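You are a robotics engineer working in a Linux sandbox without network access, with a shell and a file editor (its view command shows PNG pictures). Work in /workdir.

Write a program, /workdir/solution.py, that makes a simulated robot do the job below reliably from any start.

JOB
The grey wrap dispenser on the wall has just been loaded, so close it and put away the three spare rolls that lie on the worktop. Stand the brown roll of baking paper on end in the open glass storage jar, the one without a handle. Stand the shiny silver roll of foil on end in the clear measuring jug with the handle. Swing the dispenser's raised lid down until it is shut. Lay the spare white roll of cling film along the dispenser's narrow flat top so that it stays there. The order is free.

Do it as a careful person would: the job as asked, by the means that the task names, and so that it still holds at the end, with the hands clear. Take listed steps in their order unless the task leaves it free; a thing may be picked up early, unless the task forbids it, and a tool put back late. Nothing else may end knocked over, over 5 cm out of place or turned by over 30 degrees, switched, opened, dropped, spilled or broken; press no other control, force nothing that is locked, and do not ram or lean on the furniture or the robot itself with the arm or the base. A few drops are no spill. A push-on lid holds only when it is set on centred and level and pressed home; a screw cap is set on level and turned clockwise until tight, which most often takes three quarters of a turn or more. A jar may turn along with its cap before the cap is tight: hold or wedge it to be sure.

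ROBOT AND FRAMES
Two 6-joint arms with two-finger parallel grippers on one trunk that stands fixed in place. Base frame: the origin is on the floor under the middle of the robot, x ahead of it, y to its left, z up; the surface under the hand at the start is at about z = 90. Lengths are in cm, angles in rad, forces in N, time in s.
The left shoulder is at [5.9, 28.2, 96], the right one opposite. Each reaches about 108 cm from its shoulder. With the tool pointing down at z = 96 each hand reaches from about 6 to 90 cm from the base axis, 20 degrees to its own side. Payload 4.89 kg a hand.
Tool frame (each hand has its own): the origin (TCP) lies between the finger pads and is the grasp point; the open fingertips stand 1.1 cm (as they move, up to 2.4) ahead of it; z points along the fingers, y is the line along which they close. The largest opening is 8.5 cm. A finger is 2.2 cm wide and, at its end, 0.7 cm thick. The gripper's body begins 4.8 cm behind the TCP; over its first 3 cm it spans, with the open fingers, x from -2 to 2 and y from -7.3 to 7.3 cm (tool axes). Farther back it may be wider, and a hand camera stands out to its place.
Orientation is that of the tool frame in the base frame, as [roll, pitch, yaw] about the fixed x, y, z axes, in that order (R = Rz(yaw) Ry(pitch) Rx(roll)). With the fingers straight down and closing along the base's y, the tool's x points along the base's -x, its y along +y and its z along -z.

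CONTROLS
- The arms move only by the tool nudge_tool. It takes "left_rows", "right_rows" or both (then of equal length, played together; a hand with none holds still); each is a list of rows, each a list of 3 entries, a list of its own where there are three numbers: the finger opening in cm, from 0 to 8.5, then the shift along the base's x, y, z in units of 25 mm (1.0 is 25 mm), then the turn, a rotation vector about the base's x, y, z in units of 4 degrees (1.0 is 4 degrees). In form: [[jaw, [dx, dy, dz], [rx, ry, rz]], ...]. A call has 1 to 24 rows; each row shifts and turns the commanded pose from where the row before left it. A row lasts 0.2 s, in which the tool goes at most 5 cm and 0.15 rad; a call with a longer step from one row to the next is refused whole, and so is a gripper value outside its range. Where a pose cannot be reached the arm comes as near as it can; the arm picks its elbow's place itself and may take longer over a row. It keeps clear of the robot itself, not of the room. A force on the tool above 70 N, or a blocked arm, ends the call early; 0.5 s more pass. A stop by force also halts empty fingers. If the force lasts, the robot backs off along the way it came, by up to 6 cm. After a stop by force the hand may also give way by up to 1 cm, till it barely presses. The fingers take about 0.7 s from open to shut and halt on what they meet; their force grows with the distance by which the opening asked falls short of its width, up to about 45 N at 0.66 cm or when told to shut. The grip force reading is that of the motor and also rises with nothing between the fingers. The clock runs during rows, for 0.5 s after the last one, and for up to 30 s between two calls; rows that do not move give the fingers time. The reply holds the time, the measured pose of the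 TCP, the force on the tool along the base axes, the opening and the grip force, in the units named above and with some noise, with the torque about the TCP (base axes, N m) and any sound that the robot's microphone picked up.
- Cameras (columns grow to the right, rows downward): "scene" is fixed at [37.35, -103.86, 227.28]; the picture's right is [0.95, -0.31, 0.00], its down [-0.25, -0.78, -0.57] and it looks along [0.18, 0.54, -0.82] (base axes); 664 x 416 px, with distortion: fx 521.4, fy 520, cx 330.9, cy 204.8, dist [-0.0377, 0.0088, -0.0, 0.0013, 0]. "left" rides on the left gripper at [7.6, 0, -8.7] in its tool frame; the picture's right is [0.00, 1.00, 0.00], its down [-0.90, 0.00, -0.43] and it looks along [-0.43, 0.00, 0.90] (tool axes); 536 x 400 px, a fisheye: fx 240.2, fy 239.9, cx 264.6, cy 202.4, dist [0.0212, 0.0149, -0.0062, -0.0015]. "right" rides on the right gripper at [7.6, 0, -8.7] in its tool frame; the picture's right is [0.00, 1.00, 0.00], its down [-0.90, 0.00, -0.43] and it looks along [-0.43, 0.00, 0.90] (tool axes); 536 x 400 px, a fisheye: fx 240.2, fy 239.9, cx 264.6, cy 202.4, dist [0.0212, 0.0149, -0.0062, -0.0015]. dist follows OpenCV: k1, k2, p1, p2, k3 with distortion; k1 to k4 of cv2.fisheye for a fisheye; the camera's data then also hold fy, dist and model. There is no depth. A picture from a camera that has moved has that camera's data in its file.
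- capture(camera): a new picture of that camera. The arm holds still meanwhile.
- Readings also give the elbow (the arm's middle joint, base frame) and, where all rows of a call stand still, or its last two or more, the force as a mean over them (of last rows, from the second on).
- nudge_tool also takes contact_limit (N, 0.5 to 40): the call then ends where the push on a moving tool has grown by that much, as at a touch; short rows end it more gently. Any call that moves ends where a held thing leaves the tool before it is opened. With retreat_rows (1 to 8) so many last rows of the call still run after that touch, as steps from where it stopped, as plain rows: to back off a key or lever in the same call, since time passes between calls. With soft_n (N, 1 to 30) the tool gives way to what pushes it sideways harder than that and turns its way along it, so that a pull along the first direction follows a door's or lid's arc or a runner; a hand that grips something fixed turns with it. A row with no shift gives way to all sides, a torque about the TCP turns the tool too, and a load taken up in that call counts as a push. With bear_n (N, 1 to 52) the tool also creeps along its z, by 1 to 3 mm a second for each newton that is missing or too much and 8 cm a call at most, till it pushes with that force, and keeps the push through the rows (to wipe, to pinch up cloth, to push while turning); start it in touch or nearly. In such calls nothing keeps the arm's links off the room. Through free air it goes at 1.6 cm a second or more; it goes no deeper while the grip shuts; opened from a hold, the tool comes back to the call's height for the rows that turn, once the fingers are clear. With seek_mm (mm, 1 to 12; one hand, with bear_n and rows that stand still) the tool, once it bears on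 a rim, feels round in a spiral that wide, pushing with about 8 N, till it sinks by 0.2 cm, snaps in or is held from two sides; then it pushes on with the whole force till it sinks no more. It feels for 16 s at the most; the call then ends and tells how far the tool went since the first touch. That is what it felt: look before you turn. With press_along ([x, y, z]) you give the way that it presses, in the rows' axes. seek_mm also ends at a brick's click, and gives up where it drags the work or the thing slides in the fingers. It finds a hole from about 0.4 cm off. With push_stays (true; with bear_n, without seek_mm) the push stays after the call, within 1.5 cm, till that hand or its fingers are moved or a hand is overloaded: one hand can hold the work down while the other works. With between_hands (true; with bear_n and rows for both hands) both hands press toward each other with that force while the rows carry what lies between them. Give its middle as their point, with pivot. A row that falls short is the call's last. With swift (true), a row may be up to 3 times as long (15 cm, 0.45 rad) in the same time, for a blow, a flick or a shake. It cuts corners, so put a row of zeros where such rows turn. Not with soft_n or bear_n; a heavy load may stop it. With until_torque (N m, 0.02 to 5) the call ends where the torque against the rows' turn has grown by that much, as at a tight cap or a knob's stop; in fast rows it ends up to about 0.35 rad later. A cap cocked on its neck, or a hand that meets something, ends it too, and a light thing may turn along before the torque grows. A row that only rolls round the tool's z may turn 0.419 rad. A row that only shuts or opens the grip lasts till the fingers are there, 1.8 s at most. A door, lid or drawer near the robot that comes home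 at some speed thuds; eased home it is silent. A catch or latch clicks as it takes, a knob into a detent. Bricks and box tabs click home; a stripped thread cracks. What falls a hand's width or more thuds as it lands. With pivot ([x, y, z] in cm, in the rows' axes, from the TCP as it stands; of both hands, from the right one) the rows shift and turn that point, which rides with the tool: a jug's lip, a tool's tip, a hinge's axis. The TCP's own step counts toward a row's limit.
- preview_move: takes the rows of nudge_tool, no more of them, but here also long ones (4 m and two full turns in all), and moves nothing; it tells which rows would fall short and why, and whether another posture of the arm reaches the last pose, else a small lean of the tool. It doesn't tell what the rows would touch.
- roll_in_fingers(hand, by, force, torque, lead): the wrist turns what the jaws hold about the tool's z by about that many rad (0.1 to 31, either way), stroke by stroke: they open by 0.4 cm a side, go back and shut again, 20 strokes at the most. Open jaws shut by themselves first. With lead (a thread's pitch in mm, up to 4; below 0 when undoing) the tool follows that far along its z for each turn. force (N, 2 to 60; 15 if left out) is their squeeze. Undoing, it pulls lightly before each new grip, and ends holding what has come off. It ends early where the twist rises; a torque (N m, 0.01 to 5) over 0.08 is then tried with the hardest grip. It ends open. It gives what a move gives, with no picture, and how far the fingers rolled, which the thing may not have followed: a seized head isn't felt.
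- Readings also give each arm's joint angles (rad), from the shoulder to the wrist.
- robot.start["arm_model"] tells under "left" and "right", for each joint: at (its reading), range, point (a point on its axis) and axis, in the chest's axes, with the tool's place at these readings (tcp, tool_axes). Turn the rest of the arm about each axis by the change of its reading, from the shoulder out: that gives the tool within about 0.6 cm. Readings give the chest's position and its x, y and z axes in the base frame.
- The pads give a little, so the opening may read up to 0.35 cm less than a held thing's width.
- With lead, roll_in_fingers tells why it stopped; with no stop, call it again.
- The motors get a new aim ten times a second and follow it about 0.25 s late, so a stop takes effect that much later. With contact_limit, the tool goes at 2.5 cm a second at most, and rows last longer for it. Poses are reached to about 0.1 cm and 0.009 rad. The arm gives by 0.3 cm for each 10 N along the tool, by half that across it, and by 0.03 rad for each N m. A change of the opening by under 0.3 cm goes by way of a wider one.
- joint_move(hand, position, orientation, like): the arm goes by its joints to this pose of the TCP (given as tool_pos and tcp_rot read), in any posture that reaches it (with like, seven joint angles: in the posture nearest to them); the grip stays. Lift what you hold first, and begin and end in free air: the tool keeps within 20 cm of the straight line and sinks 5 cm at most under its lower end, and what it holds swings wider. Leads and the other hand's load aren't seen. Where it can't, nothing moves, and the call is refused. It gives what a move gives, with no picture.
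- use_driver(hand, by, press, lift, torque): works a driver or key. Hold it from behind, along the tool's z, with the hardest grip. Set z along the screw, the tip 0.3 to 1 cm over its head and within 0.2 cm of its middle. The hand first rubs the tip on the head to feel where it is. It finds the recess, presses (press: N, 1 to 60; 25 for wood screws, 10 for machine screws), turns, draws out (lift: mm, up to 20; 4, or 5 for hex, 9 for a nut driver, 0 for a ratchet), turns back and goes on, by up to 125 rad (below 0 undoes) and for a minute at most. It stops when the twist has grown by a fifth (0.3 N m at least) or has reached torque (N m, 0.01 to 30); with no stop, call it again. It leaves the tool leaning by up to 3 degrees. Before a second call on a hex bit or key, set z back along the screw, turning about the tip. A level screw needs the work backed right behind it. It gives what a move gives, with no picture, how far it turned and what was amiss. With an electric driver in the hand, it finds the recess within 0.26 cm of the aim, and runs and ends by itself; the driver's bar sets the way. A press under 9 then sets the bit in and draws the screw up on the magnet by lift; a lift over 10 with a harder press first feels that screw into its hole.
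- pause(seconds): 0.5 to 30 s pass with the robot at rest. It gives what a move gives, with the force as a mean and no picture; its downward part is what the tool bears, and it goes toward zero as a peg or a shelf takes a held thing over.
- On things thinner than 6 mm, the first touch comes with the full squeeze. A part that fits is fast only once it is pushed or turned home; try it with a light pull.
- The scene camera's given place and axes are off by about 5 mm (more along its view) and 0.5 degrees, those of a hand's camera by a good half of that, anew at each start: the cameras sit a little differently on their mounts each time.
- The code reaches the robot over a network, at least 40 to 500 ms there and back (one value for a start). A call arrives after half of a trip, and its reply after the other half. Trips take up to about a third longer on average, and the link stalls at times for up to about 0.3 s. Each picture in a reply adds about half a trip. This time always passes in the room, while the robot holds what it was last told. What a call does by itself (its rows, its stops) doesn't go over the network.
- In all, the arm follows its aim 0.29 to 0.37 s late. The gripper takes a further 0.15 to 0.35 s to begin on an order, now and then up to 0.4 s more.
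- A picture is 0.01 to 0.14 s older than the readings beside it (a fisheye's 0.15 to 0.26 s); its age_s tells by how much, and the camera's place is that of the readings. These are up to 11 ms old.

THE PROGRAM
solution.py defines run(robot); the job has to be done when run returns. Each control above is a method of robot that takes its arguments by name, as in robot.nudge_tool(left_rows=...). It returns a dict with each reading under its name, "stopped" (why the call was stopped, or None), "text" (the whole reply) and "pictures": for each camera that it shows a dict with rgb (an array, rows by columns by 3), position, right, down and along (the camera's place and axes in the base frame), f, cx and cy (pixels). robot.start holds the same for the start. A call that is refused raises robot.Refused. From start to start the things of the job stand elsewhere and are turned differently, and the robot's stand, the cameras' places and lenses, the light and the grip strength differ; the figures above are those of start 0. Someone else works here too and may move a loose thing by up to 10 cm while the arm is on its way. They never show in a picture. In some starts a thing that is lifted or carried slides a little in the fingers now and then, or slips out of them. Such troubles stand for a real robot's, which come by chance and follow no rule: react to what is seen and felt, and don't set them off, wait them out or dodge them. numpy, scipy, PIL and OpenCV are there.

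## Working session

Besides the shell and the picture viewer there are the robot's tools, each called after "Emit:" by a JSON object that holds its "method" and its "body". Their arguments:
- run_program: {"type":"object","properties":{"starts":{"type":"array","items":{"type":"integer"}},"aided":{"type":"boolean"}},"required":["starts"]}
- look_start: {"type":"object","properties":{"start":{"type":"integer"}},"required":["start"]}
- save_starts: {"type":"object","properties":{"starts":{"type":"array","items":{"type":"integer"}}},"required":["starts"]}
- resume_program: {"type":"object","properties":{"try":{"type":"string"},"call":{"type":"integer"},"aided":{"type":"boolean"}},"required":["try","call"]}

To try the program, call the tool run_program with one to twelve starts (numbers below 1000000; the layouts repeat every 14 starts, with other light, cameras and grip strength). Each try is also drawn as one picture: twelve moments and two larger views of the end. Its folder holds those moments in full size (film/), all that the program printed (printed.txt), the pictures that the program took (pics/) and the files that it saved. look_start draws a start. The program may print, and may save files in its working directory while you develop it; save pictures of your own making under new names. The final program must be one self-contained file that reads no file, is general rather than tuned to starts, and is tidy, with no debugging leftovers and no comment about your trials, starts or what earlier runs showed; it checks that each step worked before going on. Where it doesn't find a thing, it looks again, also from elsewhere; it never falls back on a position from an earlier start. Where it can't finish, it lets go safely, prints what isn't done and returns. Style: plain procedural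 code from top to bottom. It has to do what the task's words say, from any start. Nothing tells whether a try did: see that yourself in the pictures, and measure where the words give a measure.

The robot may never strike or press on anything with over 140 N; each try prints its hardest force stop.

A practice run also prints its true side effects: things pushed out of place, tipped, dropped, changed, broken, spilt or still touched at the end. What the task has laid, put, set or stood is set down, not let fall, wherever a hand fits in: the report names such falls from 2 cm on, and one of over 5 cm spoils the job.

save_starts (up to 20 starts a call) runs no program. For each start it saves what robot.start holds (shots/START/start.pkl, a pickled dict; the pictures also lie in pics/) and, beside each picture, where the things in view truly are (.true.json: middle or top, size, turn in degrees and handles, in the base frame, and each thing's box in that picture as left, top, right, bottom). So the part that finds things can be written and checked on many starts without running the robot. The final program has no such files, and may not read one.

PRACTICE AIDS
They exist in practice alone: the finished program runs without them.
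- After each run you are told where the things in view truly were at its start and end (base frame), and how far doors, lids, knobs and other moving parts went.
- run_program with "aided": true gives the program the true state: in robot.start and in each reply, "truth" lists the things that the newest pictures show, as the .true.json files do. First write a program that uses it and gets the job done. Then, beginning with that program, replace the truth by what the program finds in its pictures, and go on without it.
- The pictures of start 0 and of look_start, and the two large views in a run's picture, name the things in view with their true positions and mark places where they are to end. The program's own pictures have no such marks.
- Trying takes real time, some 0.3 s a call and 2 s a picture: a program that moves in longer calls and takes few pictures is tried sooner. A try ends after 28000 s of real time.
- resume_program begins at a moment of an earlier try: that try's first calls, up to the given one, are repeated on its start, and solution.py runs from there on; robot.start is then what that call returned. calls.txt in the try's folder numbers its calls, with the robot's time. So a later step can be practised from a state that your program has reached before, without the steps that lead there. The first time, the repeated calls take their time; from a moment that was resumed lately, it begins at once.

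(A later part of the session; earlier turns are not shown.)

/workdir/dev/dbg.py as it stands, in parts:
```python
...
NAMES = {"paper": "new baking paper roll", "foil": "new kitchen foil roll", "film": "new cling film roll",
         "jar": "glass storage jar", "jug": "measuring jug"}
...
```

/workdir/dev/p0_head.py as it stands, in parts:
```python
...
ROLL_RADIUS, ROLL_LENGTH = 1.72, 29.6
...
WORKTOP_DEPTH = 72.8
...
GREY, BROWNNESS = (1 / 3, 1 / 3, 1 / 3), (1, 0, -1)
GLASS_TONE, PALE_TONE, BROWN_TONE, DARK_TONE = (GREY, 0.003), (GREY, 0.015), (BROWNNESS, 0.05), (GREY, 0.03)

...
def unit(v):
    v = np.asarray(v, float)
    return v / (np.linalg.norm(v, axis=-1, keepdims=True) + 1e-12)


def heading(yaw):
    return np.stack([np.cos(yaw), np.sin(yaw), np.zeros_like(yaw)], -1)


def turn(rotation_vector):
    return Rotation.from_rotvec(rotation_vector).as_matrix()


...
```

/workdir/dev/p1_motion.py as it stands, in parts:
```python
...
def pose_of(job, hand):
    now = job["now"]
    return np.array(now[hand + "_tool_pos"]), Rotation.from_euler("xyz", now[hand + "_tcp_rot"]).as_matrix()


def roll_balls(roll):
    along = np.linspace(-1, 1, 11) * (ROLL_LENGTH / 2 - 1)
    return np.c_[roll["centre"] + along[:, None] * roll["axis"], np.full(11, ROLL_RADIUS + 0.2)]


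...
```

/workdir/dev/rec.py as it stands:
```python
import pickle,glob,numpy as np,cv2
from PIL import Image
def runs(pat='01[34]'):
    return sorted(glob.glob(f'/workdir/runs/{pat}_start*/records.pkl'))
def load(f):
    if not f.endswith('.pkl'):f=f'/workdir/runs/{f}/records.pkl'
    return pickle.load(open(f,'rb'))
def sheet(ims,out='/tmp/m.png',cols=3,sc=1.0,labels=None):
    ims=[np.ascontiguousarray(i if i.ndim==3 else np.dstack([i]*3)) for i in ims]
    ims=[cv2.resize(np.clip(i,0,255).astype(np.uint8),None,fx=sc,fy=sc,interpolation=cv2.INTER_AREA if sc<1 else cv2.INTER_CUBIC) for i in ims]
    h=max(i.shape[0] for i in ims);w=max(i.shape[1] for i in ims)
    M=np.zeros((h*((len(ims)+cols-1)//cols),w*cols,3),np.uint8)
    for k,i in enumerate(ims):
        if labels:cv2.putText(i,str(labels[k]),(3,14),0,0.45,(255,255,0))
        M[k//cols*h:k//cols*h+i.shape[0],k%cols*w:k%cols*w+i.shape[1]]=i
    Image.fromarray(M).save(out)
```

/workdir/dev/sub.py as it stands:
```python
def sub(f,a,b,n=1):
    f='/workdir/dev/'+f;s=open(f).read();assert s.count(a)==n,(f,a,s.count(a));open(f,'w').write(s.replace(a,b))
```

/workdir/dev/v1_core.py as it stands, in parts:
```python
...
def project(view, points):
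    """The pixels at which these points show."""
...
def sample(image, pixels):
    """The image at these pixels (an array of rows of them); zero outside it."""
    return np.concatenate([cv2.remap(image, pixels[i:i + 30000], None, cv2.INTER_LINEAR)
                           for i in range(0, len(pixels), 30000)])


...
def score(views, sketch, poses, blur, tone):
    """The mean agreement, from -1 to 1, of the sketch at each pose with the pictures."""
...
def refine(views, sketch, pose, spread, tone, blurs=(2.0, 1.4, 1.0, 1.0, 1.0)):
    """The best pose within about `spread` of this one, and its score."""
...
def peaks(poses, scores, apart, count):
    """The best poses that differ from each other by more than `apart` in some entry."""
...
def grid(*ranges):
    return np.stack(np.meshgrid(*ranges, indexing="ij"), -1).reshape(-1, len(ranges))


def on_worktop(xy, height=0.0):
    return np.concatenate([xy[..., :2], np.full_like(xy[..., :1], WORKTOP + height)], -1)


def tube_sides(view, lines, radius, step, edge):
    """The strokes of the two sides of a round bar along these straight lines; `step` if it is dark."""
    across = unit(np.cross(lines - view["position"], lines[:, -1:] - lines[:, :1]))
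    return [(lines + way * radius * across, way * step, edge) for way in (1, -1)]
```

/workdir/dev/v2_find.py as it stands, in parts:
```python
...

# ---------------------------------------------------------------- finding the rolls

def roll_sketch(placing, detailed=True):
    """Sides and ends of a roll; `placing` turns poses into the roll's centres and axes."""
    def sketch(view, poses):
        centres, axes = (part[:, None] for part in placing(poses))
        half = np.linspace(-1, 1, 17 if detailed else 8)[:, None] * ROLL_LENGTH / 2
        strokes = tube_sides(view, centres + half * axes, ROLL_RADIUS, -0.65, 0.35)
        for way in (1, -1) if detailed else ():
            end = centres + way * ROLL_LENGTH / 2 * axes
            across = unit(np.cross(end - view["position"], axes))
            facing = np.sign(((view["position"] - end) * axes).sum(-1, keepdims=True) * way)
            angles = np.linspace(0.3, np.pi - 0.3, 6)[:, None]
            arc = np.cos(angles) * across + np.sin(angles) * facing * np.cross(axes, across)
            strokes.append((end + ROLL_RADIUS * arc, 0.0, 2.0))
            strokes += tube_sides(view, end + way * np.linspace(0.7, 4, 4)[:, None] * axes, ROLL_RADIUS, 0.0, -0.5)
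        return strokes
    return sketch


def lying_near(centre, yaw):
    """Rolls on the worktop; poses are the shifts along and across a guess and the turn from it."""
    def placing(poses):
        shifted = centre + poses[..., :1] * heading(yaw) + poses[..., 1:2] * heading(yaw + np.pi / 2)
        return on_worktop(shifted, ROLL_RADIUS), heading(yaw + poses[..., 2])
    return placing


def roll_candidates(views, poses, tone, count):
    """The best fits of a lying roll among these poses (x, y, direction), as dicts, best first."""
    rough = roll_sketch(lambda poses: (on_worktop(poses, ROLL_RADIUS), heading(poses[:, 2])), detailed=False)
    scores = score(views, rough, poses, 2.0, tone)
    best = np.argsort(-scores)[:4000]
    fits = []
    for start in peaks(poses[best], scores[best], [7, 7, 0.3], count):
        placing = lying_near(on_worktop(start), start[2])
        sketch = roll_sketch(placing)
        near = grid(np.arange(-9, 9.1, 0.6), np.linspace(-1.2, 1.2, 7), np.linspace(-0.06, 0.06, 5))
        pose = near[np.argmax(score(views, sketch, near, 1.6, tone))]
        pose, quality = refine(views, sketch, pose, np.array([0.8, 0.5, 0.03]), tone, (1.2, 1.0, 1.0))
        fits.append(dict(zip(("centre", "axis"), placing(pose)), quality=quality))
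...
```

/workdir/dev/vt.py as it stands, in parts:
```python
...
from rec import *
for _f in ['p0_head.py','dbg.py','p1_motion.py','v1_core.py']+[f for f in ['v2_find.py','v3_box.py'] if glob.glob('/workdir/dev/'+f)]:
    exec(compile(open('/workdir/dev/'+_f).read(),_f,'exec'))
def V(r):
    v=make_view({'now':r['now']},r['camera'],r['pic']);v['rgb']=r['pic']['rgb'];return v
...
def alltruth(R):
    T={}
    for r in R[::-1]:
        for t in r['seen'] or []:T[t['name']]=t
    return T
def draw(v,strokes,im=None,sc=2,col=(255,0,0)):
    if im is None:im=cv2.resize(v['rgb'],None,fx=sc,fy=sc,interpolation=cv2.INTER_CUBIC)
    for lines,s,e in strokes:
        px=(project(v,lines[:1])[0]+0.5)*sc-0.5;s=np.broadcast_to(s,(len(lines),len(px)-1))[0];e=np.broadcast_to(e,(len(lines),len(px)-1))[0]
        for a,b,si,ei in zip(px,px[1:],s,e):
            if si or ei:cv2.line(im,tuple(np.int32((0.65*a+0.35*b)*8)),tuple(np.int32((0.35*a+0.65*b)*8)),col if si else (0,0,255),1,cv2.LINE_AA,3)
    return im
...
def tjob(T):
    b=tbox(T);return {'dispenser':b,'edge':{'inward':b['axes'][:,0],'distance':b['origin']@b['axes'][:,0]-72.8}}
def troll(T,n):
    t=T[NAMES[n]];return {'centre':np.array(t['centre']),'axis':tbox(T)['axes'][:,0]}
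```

```bash
cd /workdir/dev && python3 - <<'E'
s=open('v2_find.py').read()
i=s.index('# ---------------------------------------------------------------- finding the rolls')
s=s[:i]+'''# ---------------------------------------------------------------- finding the rolls

def roll_sketch(placing, step, detailed=True):
    """Sides and ends of a roll; `placing` turns poses into its centres and axes.

    `step` is the weight given to the roll being brighter than the shade beside it."""
    def sketch(view, poses):
        centres, axes = (part[:, None] for part in placing(poses))
        half = np.linspace(-1, 1, 17 if detailed else 8)[:, None] * ROLL_LENGTH / 2
        strokes = tube_sides(view, centres + half * axes, ROLL_RADIUS, -step, 1 - step)
        for way in (1, -1) if detailed else ():
            end = centres + way * ROLL_LENGTH / 2 * axes
            across = unit(np.cross(end - view["position"], axes))
            facing = np.sign(((view["position"] - end) * axes).sum(-1, keepdims=True) * way)
            angles = np.linspace(0.3, np.pi - 0.3, 6)[:, None]
            arc = np.cos(angles) * across + np.sin(angles) * facing * np.cross(axes, across)
            strokes.append((end + ROLL_RADIUS * arc, 0.0, 2.0))
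            strokes += tube_sides(view, end + way * np.linspace(0.7, 4, 4)[:, None] * axes, ROLL_RADIUS, 0.0, -0.5)
        return strokes
    return sketch


def lying_near(centre, yaw):
    """Rolls on the worktop; poses are the shifts along and across a guess and the turn from it."""
    def placing(poses):
        shifted = centre + poses[..., :1] * heading(yaw) + poses[..., 1:2] * heading(yaw + np.pi / 2)
        return on_worktop(shifted, ROLL_RADIUS), heading(yaw + poses[..., 2])
    return placing


def roll_poses(job, middle, reach):
    """Poses (x, y, direction) of a roll that cover the worktop within `reach` of a point."""
    along, aside, yaw = grid(np.arange(-reach, reach, 4.0), np.arange(-reach, reach, 0.9), np.arange(36) * np.pi / 36).T
    places = middle + along[:, None] * heading(yaw) + aside[:, None] * heading(yaw + np.pi / 2)
    inward = places @ job["edge"]["inward"] - job["edge"]["distance"]
    return np.c_[places[:, :2], yaw][(inward > 0) & (inward < WORKTOP_DEPTH - 6) & (np.hypot(along, aside) < reach)]


def roll_candidates(views, poses, brown, count, others=()):
    """The best fits of a lying roll among these poses, best first; `others` are rolls found before."""
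    tone, step = (BROWN_TONE, 0.65) if brown else (FAINT_TONE, STEP)
    rough = roll_sketch(lambda poses: (on_worktop(poses, ROLL_RADIUS), heading(poses[:, 2])), step, detailed=False)
    scores = score(views, rough, poses, 2.0, tone)
    best = np.argsort(-scores)[:6000]
    fits = []
    for start in peaks(poses[best], scores[best], [7, 7, 0.3], count):
        placing = lying_near(on_worktop(start), start[2])
        near = grid(np.arange(-9, 9.1, 0.6), np.linspace(-1.2, 1.2, 7), np.linspace(-0.06, 0.06, 5))
        sketch = roll_sketch(placing, step)
        pose = near[np.argmax(score(views, sketch, near, 1.6, tone))]
        pose, quality = refine(views, sketch, pose, np.array([0.8, 0.5, 0.03]), tone, (1.2, 1.0))
        pose = refine(views, roll_sketch(placing, max(step, 0.5)), pose, np.array([1.0, 1.6, 0.04]), tone)[0]
        fits.append(dict(zip(("centre", "axis"), placing(pose)), quality=quality))
    rolls = []
    for fit in sorted(fits, key=lambda fit: -fit["quality"]):
        if all(np.linalg.norm(roll_balls(roll)[:, :3] - fit["centre"], axis=1).min() > 3.2 for roll in (*others, *rolls)):
            rolls.append(fit)
    return rolls


def shine(views, roll):
    """How strong a streak of light runs along the roll, and how much bluer it is than the worktop."""
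    lines = roll["centre"] + np.linspace(-13, 13, 27)[:, None] * roll["axis"]
    profiles = []
    for view in views:
        across = unit(np.cross(lines - view["position"], roll["axis"]))
        pixels = np.float32(project(view, lines + np.linspace(-2.6, 2.6, 53)[:, None, None] * ROLL_RADIUS * across))
        profiles.append(sample(view["colour"], pixels)[:, sample(view["clear"], pixels).min(0) > 0.9])
    profile = np.concatenate(profiles, 1)
    if not profile.size:
        return 0.0
    grey, blue = profile[15:38].mean(2), profile[..., 2] - profile[..., 0]
    streak = (grey[4:-4] - (grey[:-8] + grey[8:]) / 2).max(0).mean()
    return streak + 2 * np.median(blue[19:34].mean(0) - blue[[0, 1, -2, -1]].mean(0))
'''
open('v2_find.py','w').write(s)
import sys;sys.path.insert(0,'.')
from sub import sub
sub('p0_head.py','GLASS_TONE, PALE_TONE, BROWN_TONE, DARK_TONE = (GREY, 0.003), (GREY, 0.015), (BROWNNESS, 0.05), (GREY, 0.03)','GLASS_TONE, FAINT_TONE, PALE_TONE, DARK_TONE = (GREY, 0.003), (GREY, 0.008), (GREY, 0.015), (GREY, 0.03)\nBROWN_TONE = (BROWNNESS, 0.05)')
E
cat > /tmp/a.py <<'E'
exec(open('/workdir/dev/vt.py').read())
np.set_printoptions(precision=3,suppress=True,linewidth=220)
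STEP=float(sys.argv[1])
for f in runs():
    R=load(f);T=alltruth(R);job=tjob(T);box=job['dispenser'];views=[V(R[i]) for i in (3,4,5,6)]
    t=time.time();s=f.split('/')[-2][4:]
    poses=roll_poses(job,box['origin']-40*box['axes'][:,0],75)
    def show(c,k,vs):
        s=''
        for r in c[:k]:
            n=[n for n in ('paper','foil','film') if np.linalg.norm(troll(T,n)['centre']-r['centre'])<4]
            if n:
                tr=troll(T,n[0]);d=r['centre']-tr['centre']
                s+=f" | {r['quality']:.2f} {n[0]} {d@tr['axis']:.1f} {np.cross(tr['axis'],d)[2]:.1f} {abs(np.degrees(np.cross(tr['axis'],r['axis'])[2])):.0f} s{shine(vs,r):.2f}"
            else:s+=f" | {r['quality']:.2f} {((r['centre']-box['origin'])@box['axes'])[:2].round()}"
        return s
    b=roll_candidates(views,poses,True,4)
    print(s,show(b,1,views),show(roll_candidates(views,poses,False,12,b[:1]),3,views),round(time.time()-t,1))
    pk=[r for r in R if r['by'].startswith('pick') and not r['held']];s='      close:'
    for r,n in zip(pk,('film','foil')):
        v=V(r);s+='  #'+show(roll_candidates([v],roll_poses(job,troll(T,n)['centre'],14),False,5,b[:1]),2,[v])
    print(s)
E
python3 /tmp/a.py 0.15
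```

```text
start1  | 0.67 paper -0.0 0.1 0 s-1.08  | 0.58 film -0.2 0.1 0 s0.22 | 0.51 foil 0.2 -0.1 1 s0.45 | 0.42 [-54.   2.] 7.3
      close:  # | 0.72 film 0.2 0.3 0 s0.21  # | 0.65 foil 0.0 0.2 0 s0.66
start2  | 0.70 paper -0.3 0.2 0 s-1.12  | 0.56 foil -0.5 -0.1 1 s0.30 | 0.55 film 0.1 0.5 0 s0.17 | 0.39 [-7.  7.] 6.8
      close:  # | 0.69 film -0.2 0.2 0 s0.18  # | 0.57 foil -0.6 0.2 1 s0.59
start4  | 0.73 paper -0.2 -0.4 0 s-1.17  | 0.56 film -0.4 -0.3 0 s0.12 | 0.51 foil -0.3 -0.4 0 s0.25 | 0.38 [-7.  3.] 7.7
      close:  # | 0.67 film -0.2 -0.3 0 s0.15  # | 0.65 foil -0.3 -0.3 1 s0.45
start6  | 0.69 paper -0.2 -0.1 0 s-1.12  | 0.58 film 0.3 0.2 0 s0.17 | 0.52 foil -0.1 -0.4 1 s0.37 | 0.40 [-55.   2.] 8.9
      close:  # | 0.66 film 0.3 -0.2 0 s0.19  # | 0.62 foil -0.4 -0.1 0 s0.50 | 0.37 [-55.  -0.]
start7  | 0.68 paper 0.2 0.3 0 s-1.12  | 0.58 film 0.2 0.5 0 s0.13 | 0.47 foil 0.9 0.2 1 s0.24 | 0.43 [-54.   3.] 7.4
      close:  # | 0.76 film -0.3 -0.3 0 s0.21  # | 0.73 foil 0.2 0.2 0 s0.57
start8  | 0.61 paper -0.1 0.3 0 s-1.10  | 0.55 film -0.4 0.1 0 s0.09 | 0.53 foil -0.1 -0.0 0 s0.23 | 0.41 [-55.   3.] 7.2
      close:  # | 0.71 film -0.7 0.2 0 s0.16  # | 0.60 foil -0.5 0.2 0 s0.44
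start10  | 0.66 paper -0.3 0.1 0 s-1.12  | 0.52 film 0.3 0.0 0 s0.07 | 0.50 foil -0.6 -0.0 1 s0.23 | 0.40 [-55.   2.] 6.7
      close:  # | 0.67 film -0.3 -0.2 0 s0.15 | 0.48 [-41. -14.]  # | 0.60 foil -0.4 -0.3 0 s0.49 | 0.37 [-55.  -1.]
start12  | 0.67 paper 0.1 0.1 0 s-1.13  | 0.55 foil -0.0 -0.1 0 s0.22 | 0.52 film 0.5 0.2 0 s0.07 | 0.37 [-7. -5.] 6.9
      close:  # | 0.70 film 0.3 0.2 0 s0.11 | 0.67 foil -0.0 0.4 0 s0.45  # | 0.66 foil 0.1 0.2 0 s0.58
start13  | 0.72 paper 0.2 -0.3 0 s-1.16  | 0.58 foil 0.2 -0.4 0 s0.31 | 0.52 film 0.9 -0.4 0 s0.10 | 0.40 [-56.   2.] 7.4
      close:  # | 0.67 film 0.1 -0.1 0 s0.17 | 0.66 foil 0.2 -0.2 1 s0.40  # | 0.62 foil 0.2 -0.2 1 s0.61
start14  | 0.70 paper -0.0 -0.0 0 s-1.14  | 0.53 foil -0.1 -0.2 0 s0.37 | 0.52 film -0.3 -0.0 0 s0.14 | 0.41 paper -0.8 -3.3 10 s0.45 6.8
      close:  # | 0.67 film -0.0 -0.1 0 s0.16 | 0.49 [-39. -14.]  # | 0.58 foil 0.2 -0.1 1 s0.50
start8  | 0.62 paper -0.1 0.4 0 s-1.11  | 0.53 film -0.4 0.2 0 s0.09 | 0.52 foil -0.4 0.1 0 s0.22 | 0.42 [-55.   3.] 7.0
      close:  # | 0.72 film -0.7 0.2 0 s0.16  # | 0.60 foil -0.1 0.2 0 s0.44
start9  | 0.69 paper -0.6 -0.5 0 s-1.16  | 0.55 film -0.0 -0.4 1 s0.11 | 0.49 foil -0.7 0.6 1 s0.22 | 0.41 [-55.   3.] 8.9
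      close:  # | 0.57 film -0.6 -0.4 0 s0.12  # | 0.71 foil -0.5 -0.3 1 s0.51
```

```bash
cd /workdir/dev && cat > /tmp/a.py <<'E'
exec(open('/workdir/dev/vt.py').read())
ims=[];L=[]
for s,a in (('014_start9',0),('014_start12',1)):
    R=load(s);I=[i for i,r in enumerate(R) if r['by'].startswith('stand') or (r['by'].startswith('pick') and i>16)]
    I=I[:len(I)//2] if a==0 else I[len(I)//2:]
    I=[i for i in I[1:]]
    ims+=[R[i]['pic']['rgb'][:400,:536] if R[i]['camera']!='scene' else cv2.resize(R[i]['pic']['rgb'],(536,336)) for i in I];L+=I
sheet(ims,cols=4,labels=L,sc=0.92)
E
python3 /tmp/a.py
```

```text
(no output)
```

View /tmp/m.png

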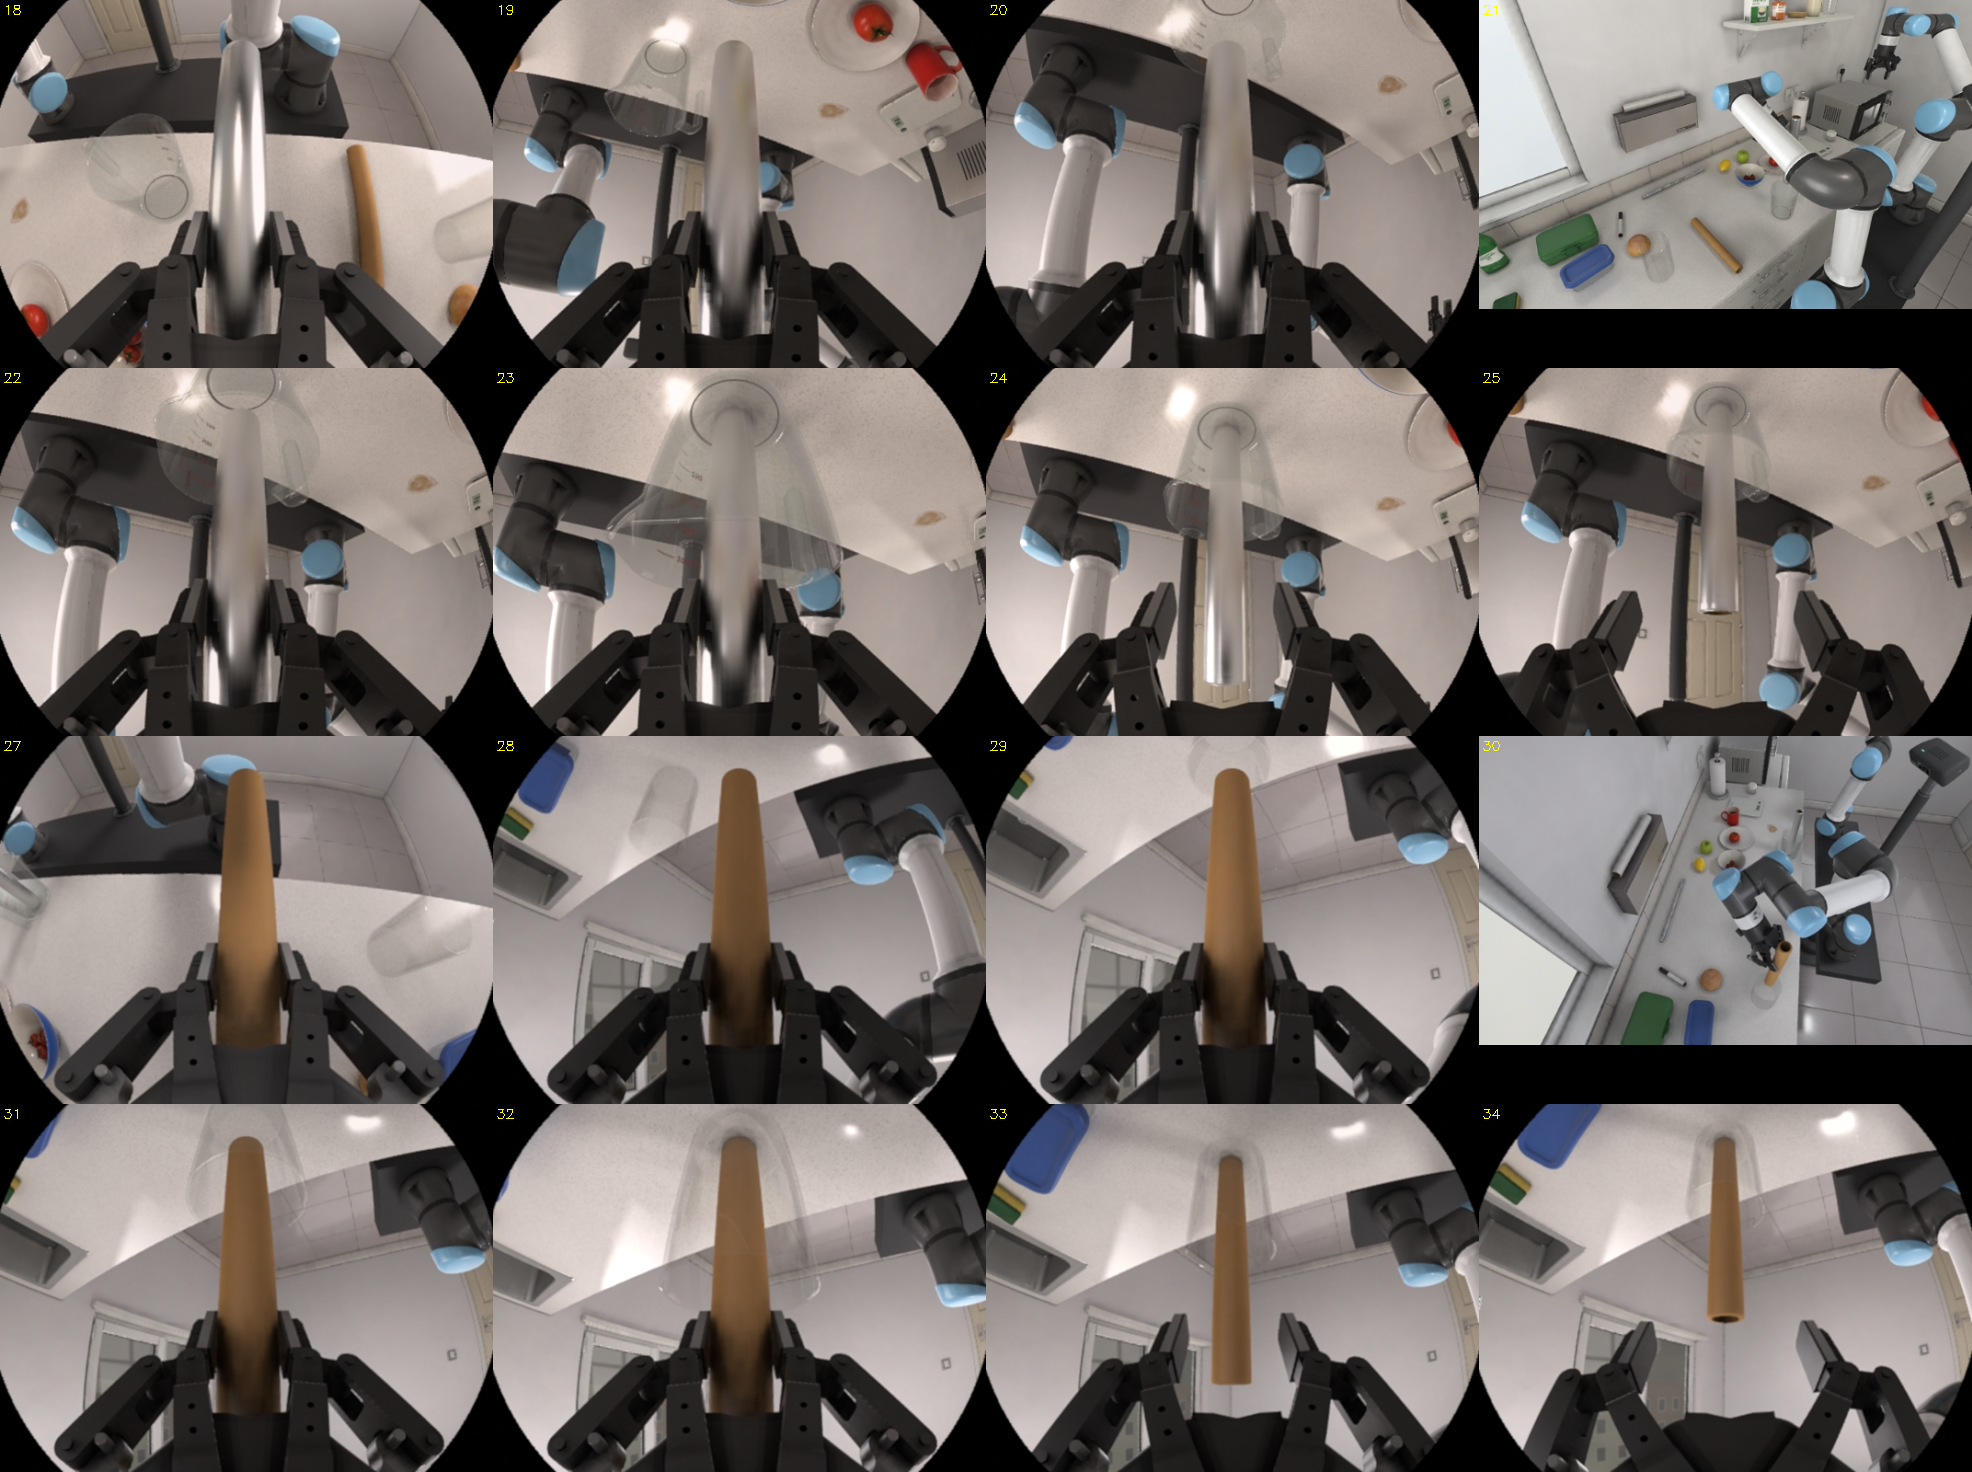

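```bash
cd /workdir/dev && sed -i 's/(FAINT_TONE, STEP)/(FAINT_TONE, 0.15)/' v2_find.py && cat > /tmp/a.py <<'E'
exec(open('/workdir/dev/vt.py').read())
np.set_printoptions(precision=1,suppress=True,linewidth=220)
def in_hand(place,axes,grip):
    slant=np.arctan2(grip['axis'][0],grip['axis'][2]);off=grip['centre']@grip['axis'];depth=grip['centre']@np.array([-grip['axis'][2],0,grip['axis'][0]])
    def local(p):
        s=slant+p[...,0]
        ax=np.stack([np.sin(s),p[...,4],np.cos(s)],-1);nr=np.stack([-np.cos(s),0*s,np.sin(s)],-1)
        return (off+p[...,1:2])*ax+(depth+p[...,2:3])*nr+p[...,3:4]*np.array([0,1,0]),ax
    def placing(p):
        c,a=local(p);return place+c@axes.T,a@axes.T
    return local,placing
for f in runs():
    R=load(f);s=f.split('/')[-2][4:]
    for i,r in enumerate(R):
        h=r['camera']
        if h not in r['held']:continue
        g=r['held'][h];t=next((t for t in r['seen'] or [] if t['name']==NAMES[g['name']]),None)
        if t is None or i in(22,23,31,32,30):continue
        v=V(r);p,A=pose_of(r,h);local,placing=in_hand(p,A,g)
        tone=BROWN_TONE if g['name']=='paper' else PALE_TONE
        sk=roll_sketch(placing,0.65 if g['name']=='paper' else 0.0)
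        G=grid(np.linspace(-.3,.3,25),np.linspace(-4,4,17),np.linspace(-.6,.6,3),np.linspace(-.5,.5,5),[0.])
        b=G[np.argmax(score([v],sk,G,2.0,tone))]
        b,q=refine([v],sk,b,np.array([.04,.6,.4,.2,.015]),tone,(1.6,1.4,1.2,1,1,1))
        c,a=placing(b);tc=A.T@(np.array(t['centre'])-p)
        tilt=np.degrees(np.arccos(abs(a[2])));tt=t['tilt']
        s+=f" | {g['name'][:2]}{i} q{q:.2f} ds{np.degrees(b[0]):.0f} t{tilt-min(tt,180-tt):.0f} e{(local(b)[0]-tc)[[0,2]]}"
    print(s)
E
python3 /tmp/a.py
```

```text
start1 | fi12 q0.70 ds4 t-3 e[1.4 0.4] | fi13 q0.63 ds2 t-0 e[2.9 0.2] | fo18 q0.74 ds-4 t1 e[-0.1  1.7] | fo19 q0.56 ds-4 t-1 e[-0.6 -0.3] | fo20 q0.58 ds-8 t3 e[0.6 1.6] | pa26 q0.67 ds-1 t-1 e[-0.2 -0.6] | pa27 q0.69 ds4 t3 e[-1.9 -2. ] | pa28 q0.67 ds6 t5 e[-2.1 -1.9]
start2 | fi12 q0.69 ds3 t-3 e[3.1 0.2] | fi13 q0.65 ds3 t-1 e[-0.6  0.5] | fo18 q0.68 ds0 t4 e[-0.4  1.2] | fo19 q0.54 ds-7 t3 e[1.4 3.6] | fo20 q0.68 ds-7 t3 e[1.4 3.1] | pa26 q0.67 ds4 t-4 e[-1.1 -2. ] | pa27 q0.70 ds1 t1 e[-0.5 -1.1] | pa28 q0.70 ds1 t1 e[-0.4 -1. ]
start4 | fi12 q0.57 ds8 t-8 e[-3.1 -0.3] | fi13 q0.55 ds3 t-0 e[-1. -0.] | fo18 q0.69 ds-6 t-1 e[1.  2.3] | fo19 q0.51 ds-3 t-2 e[0.1 1.2] | fo20 q0.51 ds-5 t1 e[1.  3.8] | pa26 q0.70 ds0 t-0 e[-0.1 -0.9] | pa27 q0.70 ds1 t-1 e[-0.4 -1.2] | pa28 q0.70 ds1 t-0 e[-0.4 -1.2]
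start6 | fi12 q0.69 ds-3 t-3 e[-2.3 -0.5] | fi13 q0.61 ds-1 t-0 e[-2.6 -0.5] | fo18 q0.62 ds3 t-3 e[-0.3  0.9] | fo19 q0.65 ds2 t2 e[-0.1  1. ] | fo20 q0.58 ds-2 t2 e[1.3 3.3] | pa26 q0.66 ds0 t-0 e[-0.2 -1.3] | pa27 q0.70 ds1 t-1 e[-0.1 -0.8] | pa28 q0.70 ds1 t0 e[-0.1 -0.8]
start7 | fi12 q0.69 ds-2 t-2 e[-3.1 -1. ] | fi13 q0.57 ds3 t1 e[-1.  -0.7] | fo18 q0.62 ds1 t-1 e[-0.   1.3] | fo19 q0.47 ds6 t6 e[-1.4 -1.1] | fo20 q0.46 ds2 t2 e[-0.4 -0. ] | pa26 q0.66 ds1 t-1 e[-0.4 -1.2] | pa27 q0.67 ds0 t-0 e[-0.4 -1.2] | pa28 q0.69 ds0 tnan e[-0.4 -1.1]
start8 | fi12 q0.53 ds15 t-16 e[-0.2 -0.6] | fi13 q0.64 ds2 t-1 e[-0.5  0.7] | fo18 q0.62 ds-2 t3 e[-0.5  1.4] | fo19 q0.64 ds-7 t2 e[1.1 3.5] | fo20 q0.52 ds-4 t-1 e[0.3 2.4] | pa26 q0.72 ds-2 t-1 e[-1.5 -0.5] | pa27 q0.72 ds-3 t1 e[-1.4 -0.4] | pa28 q0.72 ds-2 t-0 e[-1.5 -0.3]
start10 | fi12 q0.46 ds19 t-19 e[-1.9  0. ] | fi13 q0.59 ds-0 t-0 e[ 1.1 -0.2] | fo18 q0.70 ds5 t-5 e[-0.9 -0.5] | fo19 q0.61 ds-0 t-0 e[0.2 0.2] | fo20 q0.56 ds4 t3 e[-0.9 -0.6] | pa27 q0.66 ds-5 t0 e[-0.1 -1.4] | pa28 q0.68 ds-8 t3 e[0.8 0.4] | pa29 q0.68 ds-8 t3 e[0.8 0.5]
start12 | fi12 q0.54 ds0 t-0 e[1.4 0.5] | fi13 q0.54 ds1 t-0 e[3.4 0.6] | fo18 q0.65 ds-3 t-3 e[1.3 3. ] | fo19 q0.60 ds-3 t3 e[1.  2.7] | fo20 q0.56 ds-1 t1 e[0.3 0.9] | pa27 q0.68 ds0 t-0 e[-0.5 -0.7] | pa28 q0.70 ds1 t1 e[-0.7 -0.5] | pa29 q0.70 ds2 t2 e[-0.8 -0.5]
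start13 | fi12 q0.50 ds-5 t-5 e[3.6 0.3] | fi13 q0.62 ds6 t-2 e[ 1.  -0.1] | fo18 q0.70 ds3 t-3 e[-0.5  0. ] | fo19 q0.59 ds-5 t5 e[1.1 1.1] | fo21 q0.51 ds-6 t4 e[1.6 2.8] | pa24 q0.69 ds-6 t-0 e[-0.3 -1.2] | pa25 q0.69 ds-3 t-3 e[-1.2 -2.3] | pa27 q0.69 ds-4 t-3 e[-1.1 -2.2] | pa28 q0.66 ds-6 t0 e[-0.2 -1.1]
start14 | fi12 q0.53 ds15 t-15 e[ 3.9 -1.4] | fi13 q0.54 ds-17 t-7 e[1.1 0.6] | fo18 q0.67 ds8 t-7 e[-1.8 -0.8] | fo19 q0.60 ds4 t3 e[-1.1 -0.9] | fo20 q0.59 ds2 t1 e[-0.8 -1.5] | pa27 q0.67 ds5 t-5 e[-1.7 -2.1] | pa28 q0.69 ds3 t2 e[-1.4 -2.5] | pa29 q0.69 ds3 t2 e[-1.4 -2.2]
start8 | fi12 q0.54 ds15 t-15 e[ 1.9 -1.2] | fi13 q0.64 ds3 t-1 e[3.3 0.7] | fo18 q0.69 ds-1 t-1 e[0.9 2.5] | fo19 q0.68 ds-3 t3 e[0.9 1.1] | fo20 q0.50 ds-8 t8 e[0.3 3.1] | pa27 q0.73 ds-0 t-1 e[4.1 0.9] | pa28 q0.72 ds-1 t1 e[-1.5 -0.3] | pa29 q0.72 ds-1 t1 e[-1.6 -0.4]
start9 | fi12 q0.55 ds0 t-0 e[ 3.  -0.6] | fi13 q0.58 ds7 t-1 e[ 0.9 -0.3] | fo18 q0.66 ds2 t-2 e[0.2 0.2] | fo19 q0.56 ds3 t3 e[-0.   0.8] | fo20 q0.62 ds1 t1 e[0.2 0.2] | pa27 q0.69 ds6 t-6 e[-1.5 -2.8] | pa28 q0.70 ds0 tnan e[ 0.  -1.4] | pa29 q0.67 ds4 t4 e[-1.4 -2.8]
```

```bash
cd /workdir/dev && cat > /tmp/b.py <<'E'
exec(open('/tmp/a.py').read().split('for f in runs')[0])
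D=[]
for f in runs():
    R=load(f)
    for i,r in enumerate(R):
        h=r['camera']
        if h not in r['held']:continue
        g=r['held'][h];t=next((t for t in r['seen'] or [] if t['name']==NAMES[g['name']]),None)
        if t is None or r['now'][h+'_tool_pos'][2]<118 and r['by'].startswith('stand'):continue
        D.append((f,i,r,g,t))
def test(faint,dd,rad,lam):
    global ROLL_RADIUS
    ROLL_RADIUS=rad;E={'paper':[],'foil':[],'film':[]}
    for f,i,r,g,t in D:
        h=r['camera'];v=V(r);p,A=pose_of(r,h);local,placing=in_hand(p,A,g)
        tone=(BROWNNESS,faint*3) if g['name']=='paper' else (GREY,faint)
        sk=roll_sketch(placing,0.65 if g['name']=='paper' else 0.0)
        G=grid(np.linspace(-.3,.3,25),np.linspace(-4,4,17),[0.],np.linspace(-.5,.5,5),[0.])
        sc=score([v],sk,G,1.5,tone);b=G[np.argmax(sc-lam*G[:,1]**2)]
        b,q=refine([v],sk,b,np.array([.03,.4,dd,.2,.015]),tone,(1.4,1.2,1,1,1))
        c,a=local(b);tc=A.T@(np.array(t['centre'])-p)
        # true slant from the centre (offset != 0) or from tilt
        S=np.arctan2(g['axis'][0],g['axis'][2])+np.linspace(-.25,.25,101);tt=min(t['tilt'],180-t['tilt'])
        ax=np.stack([np.sin(S),0*S,np.cos(S)],-1);nr=np.stack([-np.cos(S),0*S,np.sin(S)],-1)
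        d0=g['centre']@np.array([-g['axis'][2],0,g['axis'][0]])
        cost=np.abs(np.degrees(np.arccos(np.abs((ax@A.T)[:,2])))-tt)+3*np.abs(nr@tc-d0)+2*np.abs(S-S[50]);k=np.argmin(cost)
        e=(c+14.8*a)-(tc+14.8*ax[k]);e0=(g['centre']+14.8*g['axis'])-(tc+14.8*ax[k])
        E[g['name']].append([e@nr[k],e@ax[k],np.degrees(b[0]-S[k]+S[50]),e0@nr[k],e0@ax[k],q])
    print(faint,dd,rad,lam)
    for n in E:
        X=np.array(E[n]);print('  ',n,'mean',X.mean(0),'sd',X.std(0),'max',np.abs(X).max(0))
np.set_printoptions(precision=2)
for a in [(0.015,0,1.72,0),(0.06,0,1.72,0),(0.06,.2,1.72,0),(0.06,0,1.72,0.006)]:test(*a)
E
python3 /tmp/b.py
```

```text
0.015 0 1.72 0
   paper mean [-0.83 -1.5   2.81 -0.41 -0.09  0.7 ] sd [0.75 1.5  2.68 0.71 0.12 0.02] max [2.48 4.15 9.03 2.35 0.4  0.74]
   foil mean [ 0.89  1.14 -2.57 -0.3  -0.08  0.6 ] sd [1.3  1.31 3.74 0.71 0.15 0.07] max [ 4.49  3.76 12.75  1.46  0.43  0.73]
   film mean [-0.79  0.42  2.93 -0.02 -0.06  0.58] sd [2.27 1.94 7.9  0.23 0.05 0.07] max [ 6.26  3.86 20.28  1.01  0.15  0.71]
0.06 0 1.72 0
   paper mean [-0.86 -1.77  2.94 -0.41 -0.09  0.35] sd [0.78 1.43 2.77 0.71 0.12 0.03] max [2.48 4.53 9.02 2.35 0.4  0.4 ]
   foil mean [ 0.5   0.6  -1.39 -0.3  -0.08  0.38] sd [1.23 1.46 3.62 0.71 0.15 0.09] max [ 3.82  3.81 11.11  1.46  0.43  0.55]
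   film mean [-1.61  0.06  6.19 -0.02 -0.06  0.33] sd [1.9  2.03 7.56 0.23 0.05 0.05] max [ 4.83  4.28 18.79  1.01  0.15  0.39]
0.06 0.2 1.72 0
   paper mean [-0.81 -1.66  2.39 -0.41 -0.09  0.36] sd [0.79 1.42 2.76 0.71 0.12 0.03] max [2.49 4.26 8.27 2.35 0.4  0.4 ]
   foil mean [ 0.51  0.62 -1.25 -0.3  -0.08  0.38] sd [1.23 1.47 3.61 0.71 0.15 0.09] max [ 3.75  4.05 11.5   1.46  0.43  0.56]
   film mean [-1.54  0.03  5.9  -0.02 -0.06  0.33] sd [1.93 2.08 7.69 0.23 0.05 0.05] max [ 4.84  4.39 18.83  1.01  0.15  0.4 ]
0.06 0 1.72 0.006
   paper mean [-0.54 -0.87  1.74 -0.41 -0.09  0.35] sd [0.51 0.67 1.7  0.71 0.12 0.04] max [1.52 2.34 5.   2.35 0.4  0.41]
   foil mean [ 0.31 -0.   -1.01 -0.3  -0.08  0.38] sd [0.94 0.54 3.07 0.71 0.15 0.09] max [2.65 1.29 8.67 1.46 0.43 0.57]
   film mean [-1.56 -0.37  6.08 -0.02 -0.06  0.33] sd [1.92 0.73 7.69 0.23 0.05 0.06] max [ 4.81  1.94 18.79  1.01  0.15  0.39]
```

```bash
cd /workdir/dev && cat > /tmp/b.py <<'E'
exec(open('/workdir/dev/vt.py').read())
np.set_printoptions(precision=2,suppress=True,linewidth=220)
D=[]
for f in runs():
    R=load(f)
    for i,r in enumerate(R):
        h=r['camera']
        if h not in r['held']:continue
        g=r['held'][h];t=next((t for t in r['seen'] or [] if t['name']==NAMES[g['name']]),None)
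        if t is None or g['name']=='film' or r['now'][h+'_tool_pos'][2]<118 and r['by'].startswith('stand'):continue
        D.append((f,i,r,g,t))
def tip_sketch(place,axes,grip,step):
    def sketch(view,poses):
        turns=axes@turn(poses[:,:1]*[0,1,0])
        along=(turns@grip['axis'])[:,None]
        end=(place+turns@grip['centre']+poses[:,1:2]*axes[:,1])[:,None]+ROLL_LENGTH/2*along
        radius=ROLL_RADIUS+poses[:,2:,None]
        across=unit(np.cross(end-view['position'],along))
        angles=np.linspace(0.1,np.pi-0.1,9)[:,None]
        arc=end+radius*(np.cos(angles)*across-np.sin(angles)*np.cross(along,across))
        return [(arc,SG*2*step,2*(1-step))]+tube_sides(view,end+np.linspace(-4,0,5)[:,None]*along,radius,-step,1-step)+tube_sides(view,end+np.linspace(1,5,5)[:,None]*along,radius,0.5*step,-0.5*(1-step))
    return sketch
def test(tone0):
    E={'paper':[],'foil':[]};ims=[]
    for f,i,r,g,t in D:
        h=r['camera'];v=V(r);p,A=pose_of(r,h)
        tone=BROWN_TONE if g['name']=='paper' else tone0
        sk=tip_sketch(p,A,g,0.8 if g['name']=='paper' else 0.0)
        G=grid(np.linspace(-.3,.3,81),np.linspace(-.6,.6,13),np.linspace(-.15,.15,3))
        sc=score([v],sk,G,1.2,tone);b=G[np.argmax(sc-1.0*G[:,0]**2)];q=sc.max()
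        tc=A.T@(np.array(t['centre'])-p)
        S=np.arctan2(g['axis'][0],g['axis'][2])+np.linspace(-.25,.25,101);tt=min(t['tilt'],180-t['tilt'])
        ax=np.stack([np.sin(S),0*S,np.cos(S)],-1);nr=np.stack([-np.cos(S),0*S,np.sin(S)],-1)
        d0=g['centre']@np.array([-g['axis'][2],0,g['axis'][0]])
        cost=np.abs(np.degrees(np.arccos(np.abs((ax@A.T)[:,2])))-tt)+3*np.abs(nr@tc-d0)+2*np.abs(S-S[50]);k=np.argmin(cost)
        tip=g['centre']+14.8*g['axis'];e=turn([0,b[0],0])@tip-(tc+14.8*ax[k]);e0=tip-(tc+14.8*ax[k])
        E[g['name']].append([e@nr[k],e0@nr[k],q])
        if g['name']=='foil' or len(ims)<3:ims.append(cv2.getRectSubPix(draw(v,sk(v,b[None])),(200,220),(530,110)));cv2.putText(ims[-1],f"{e@nr[k]:.1f} q{q:.2f}",(3,14),0,.45,(255,255,0))
    for n in E:
        X=np.array(E[n]);print('  ',n,'mean',X.mean(0),'sd',X.std(0),'max',np.abs(X).max(0),X[:,2].min())
    sheet(ims,cols=10)
SG=-1
test(PALE_TONE);test(FAINT_TONE)
E
python3 /tmp/b.py
```

```text
   paper mean [ 0.85 -0.41  0.41] sd [1.85 0.71 0.14] max [5.06 2.35 0.51] 0.10918009532293983
   foil mean [ 0.09 -0.3   0.4 ] sd [0.56 0.71 0.09] max [1.82 1.46 0.5 ] 0.17665944448738125
   paper mean [ 0.85 -0.41  0.41] sd [1.85 0.71 0.14] max [5.06 2.35 0.51] 0.10918009532293983
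   foil mean [ 0.06 -0.3   0.43] sd [0.56 0.71 0.08] max [1.82 1.46 0.53] 0.20683834274030327
```

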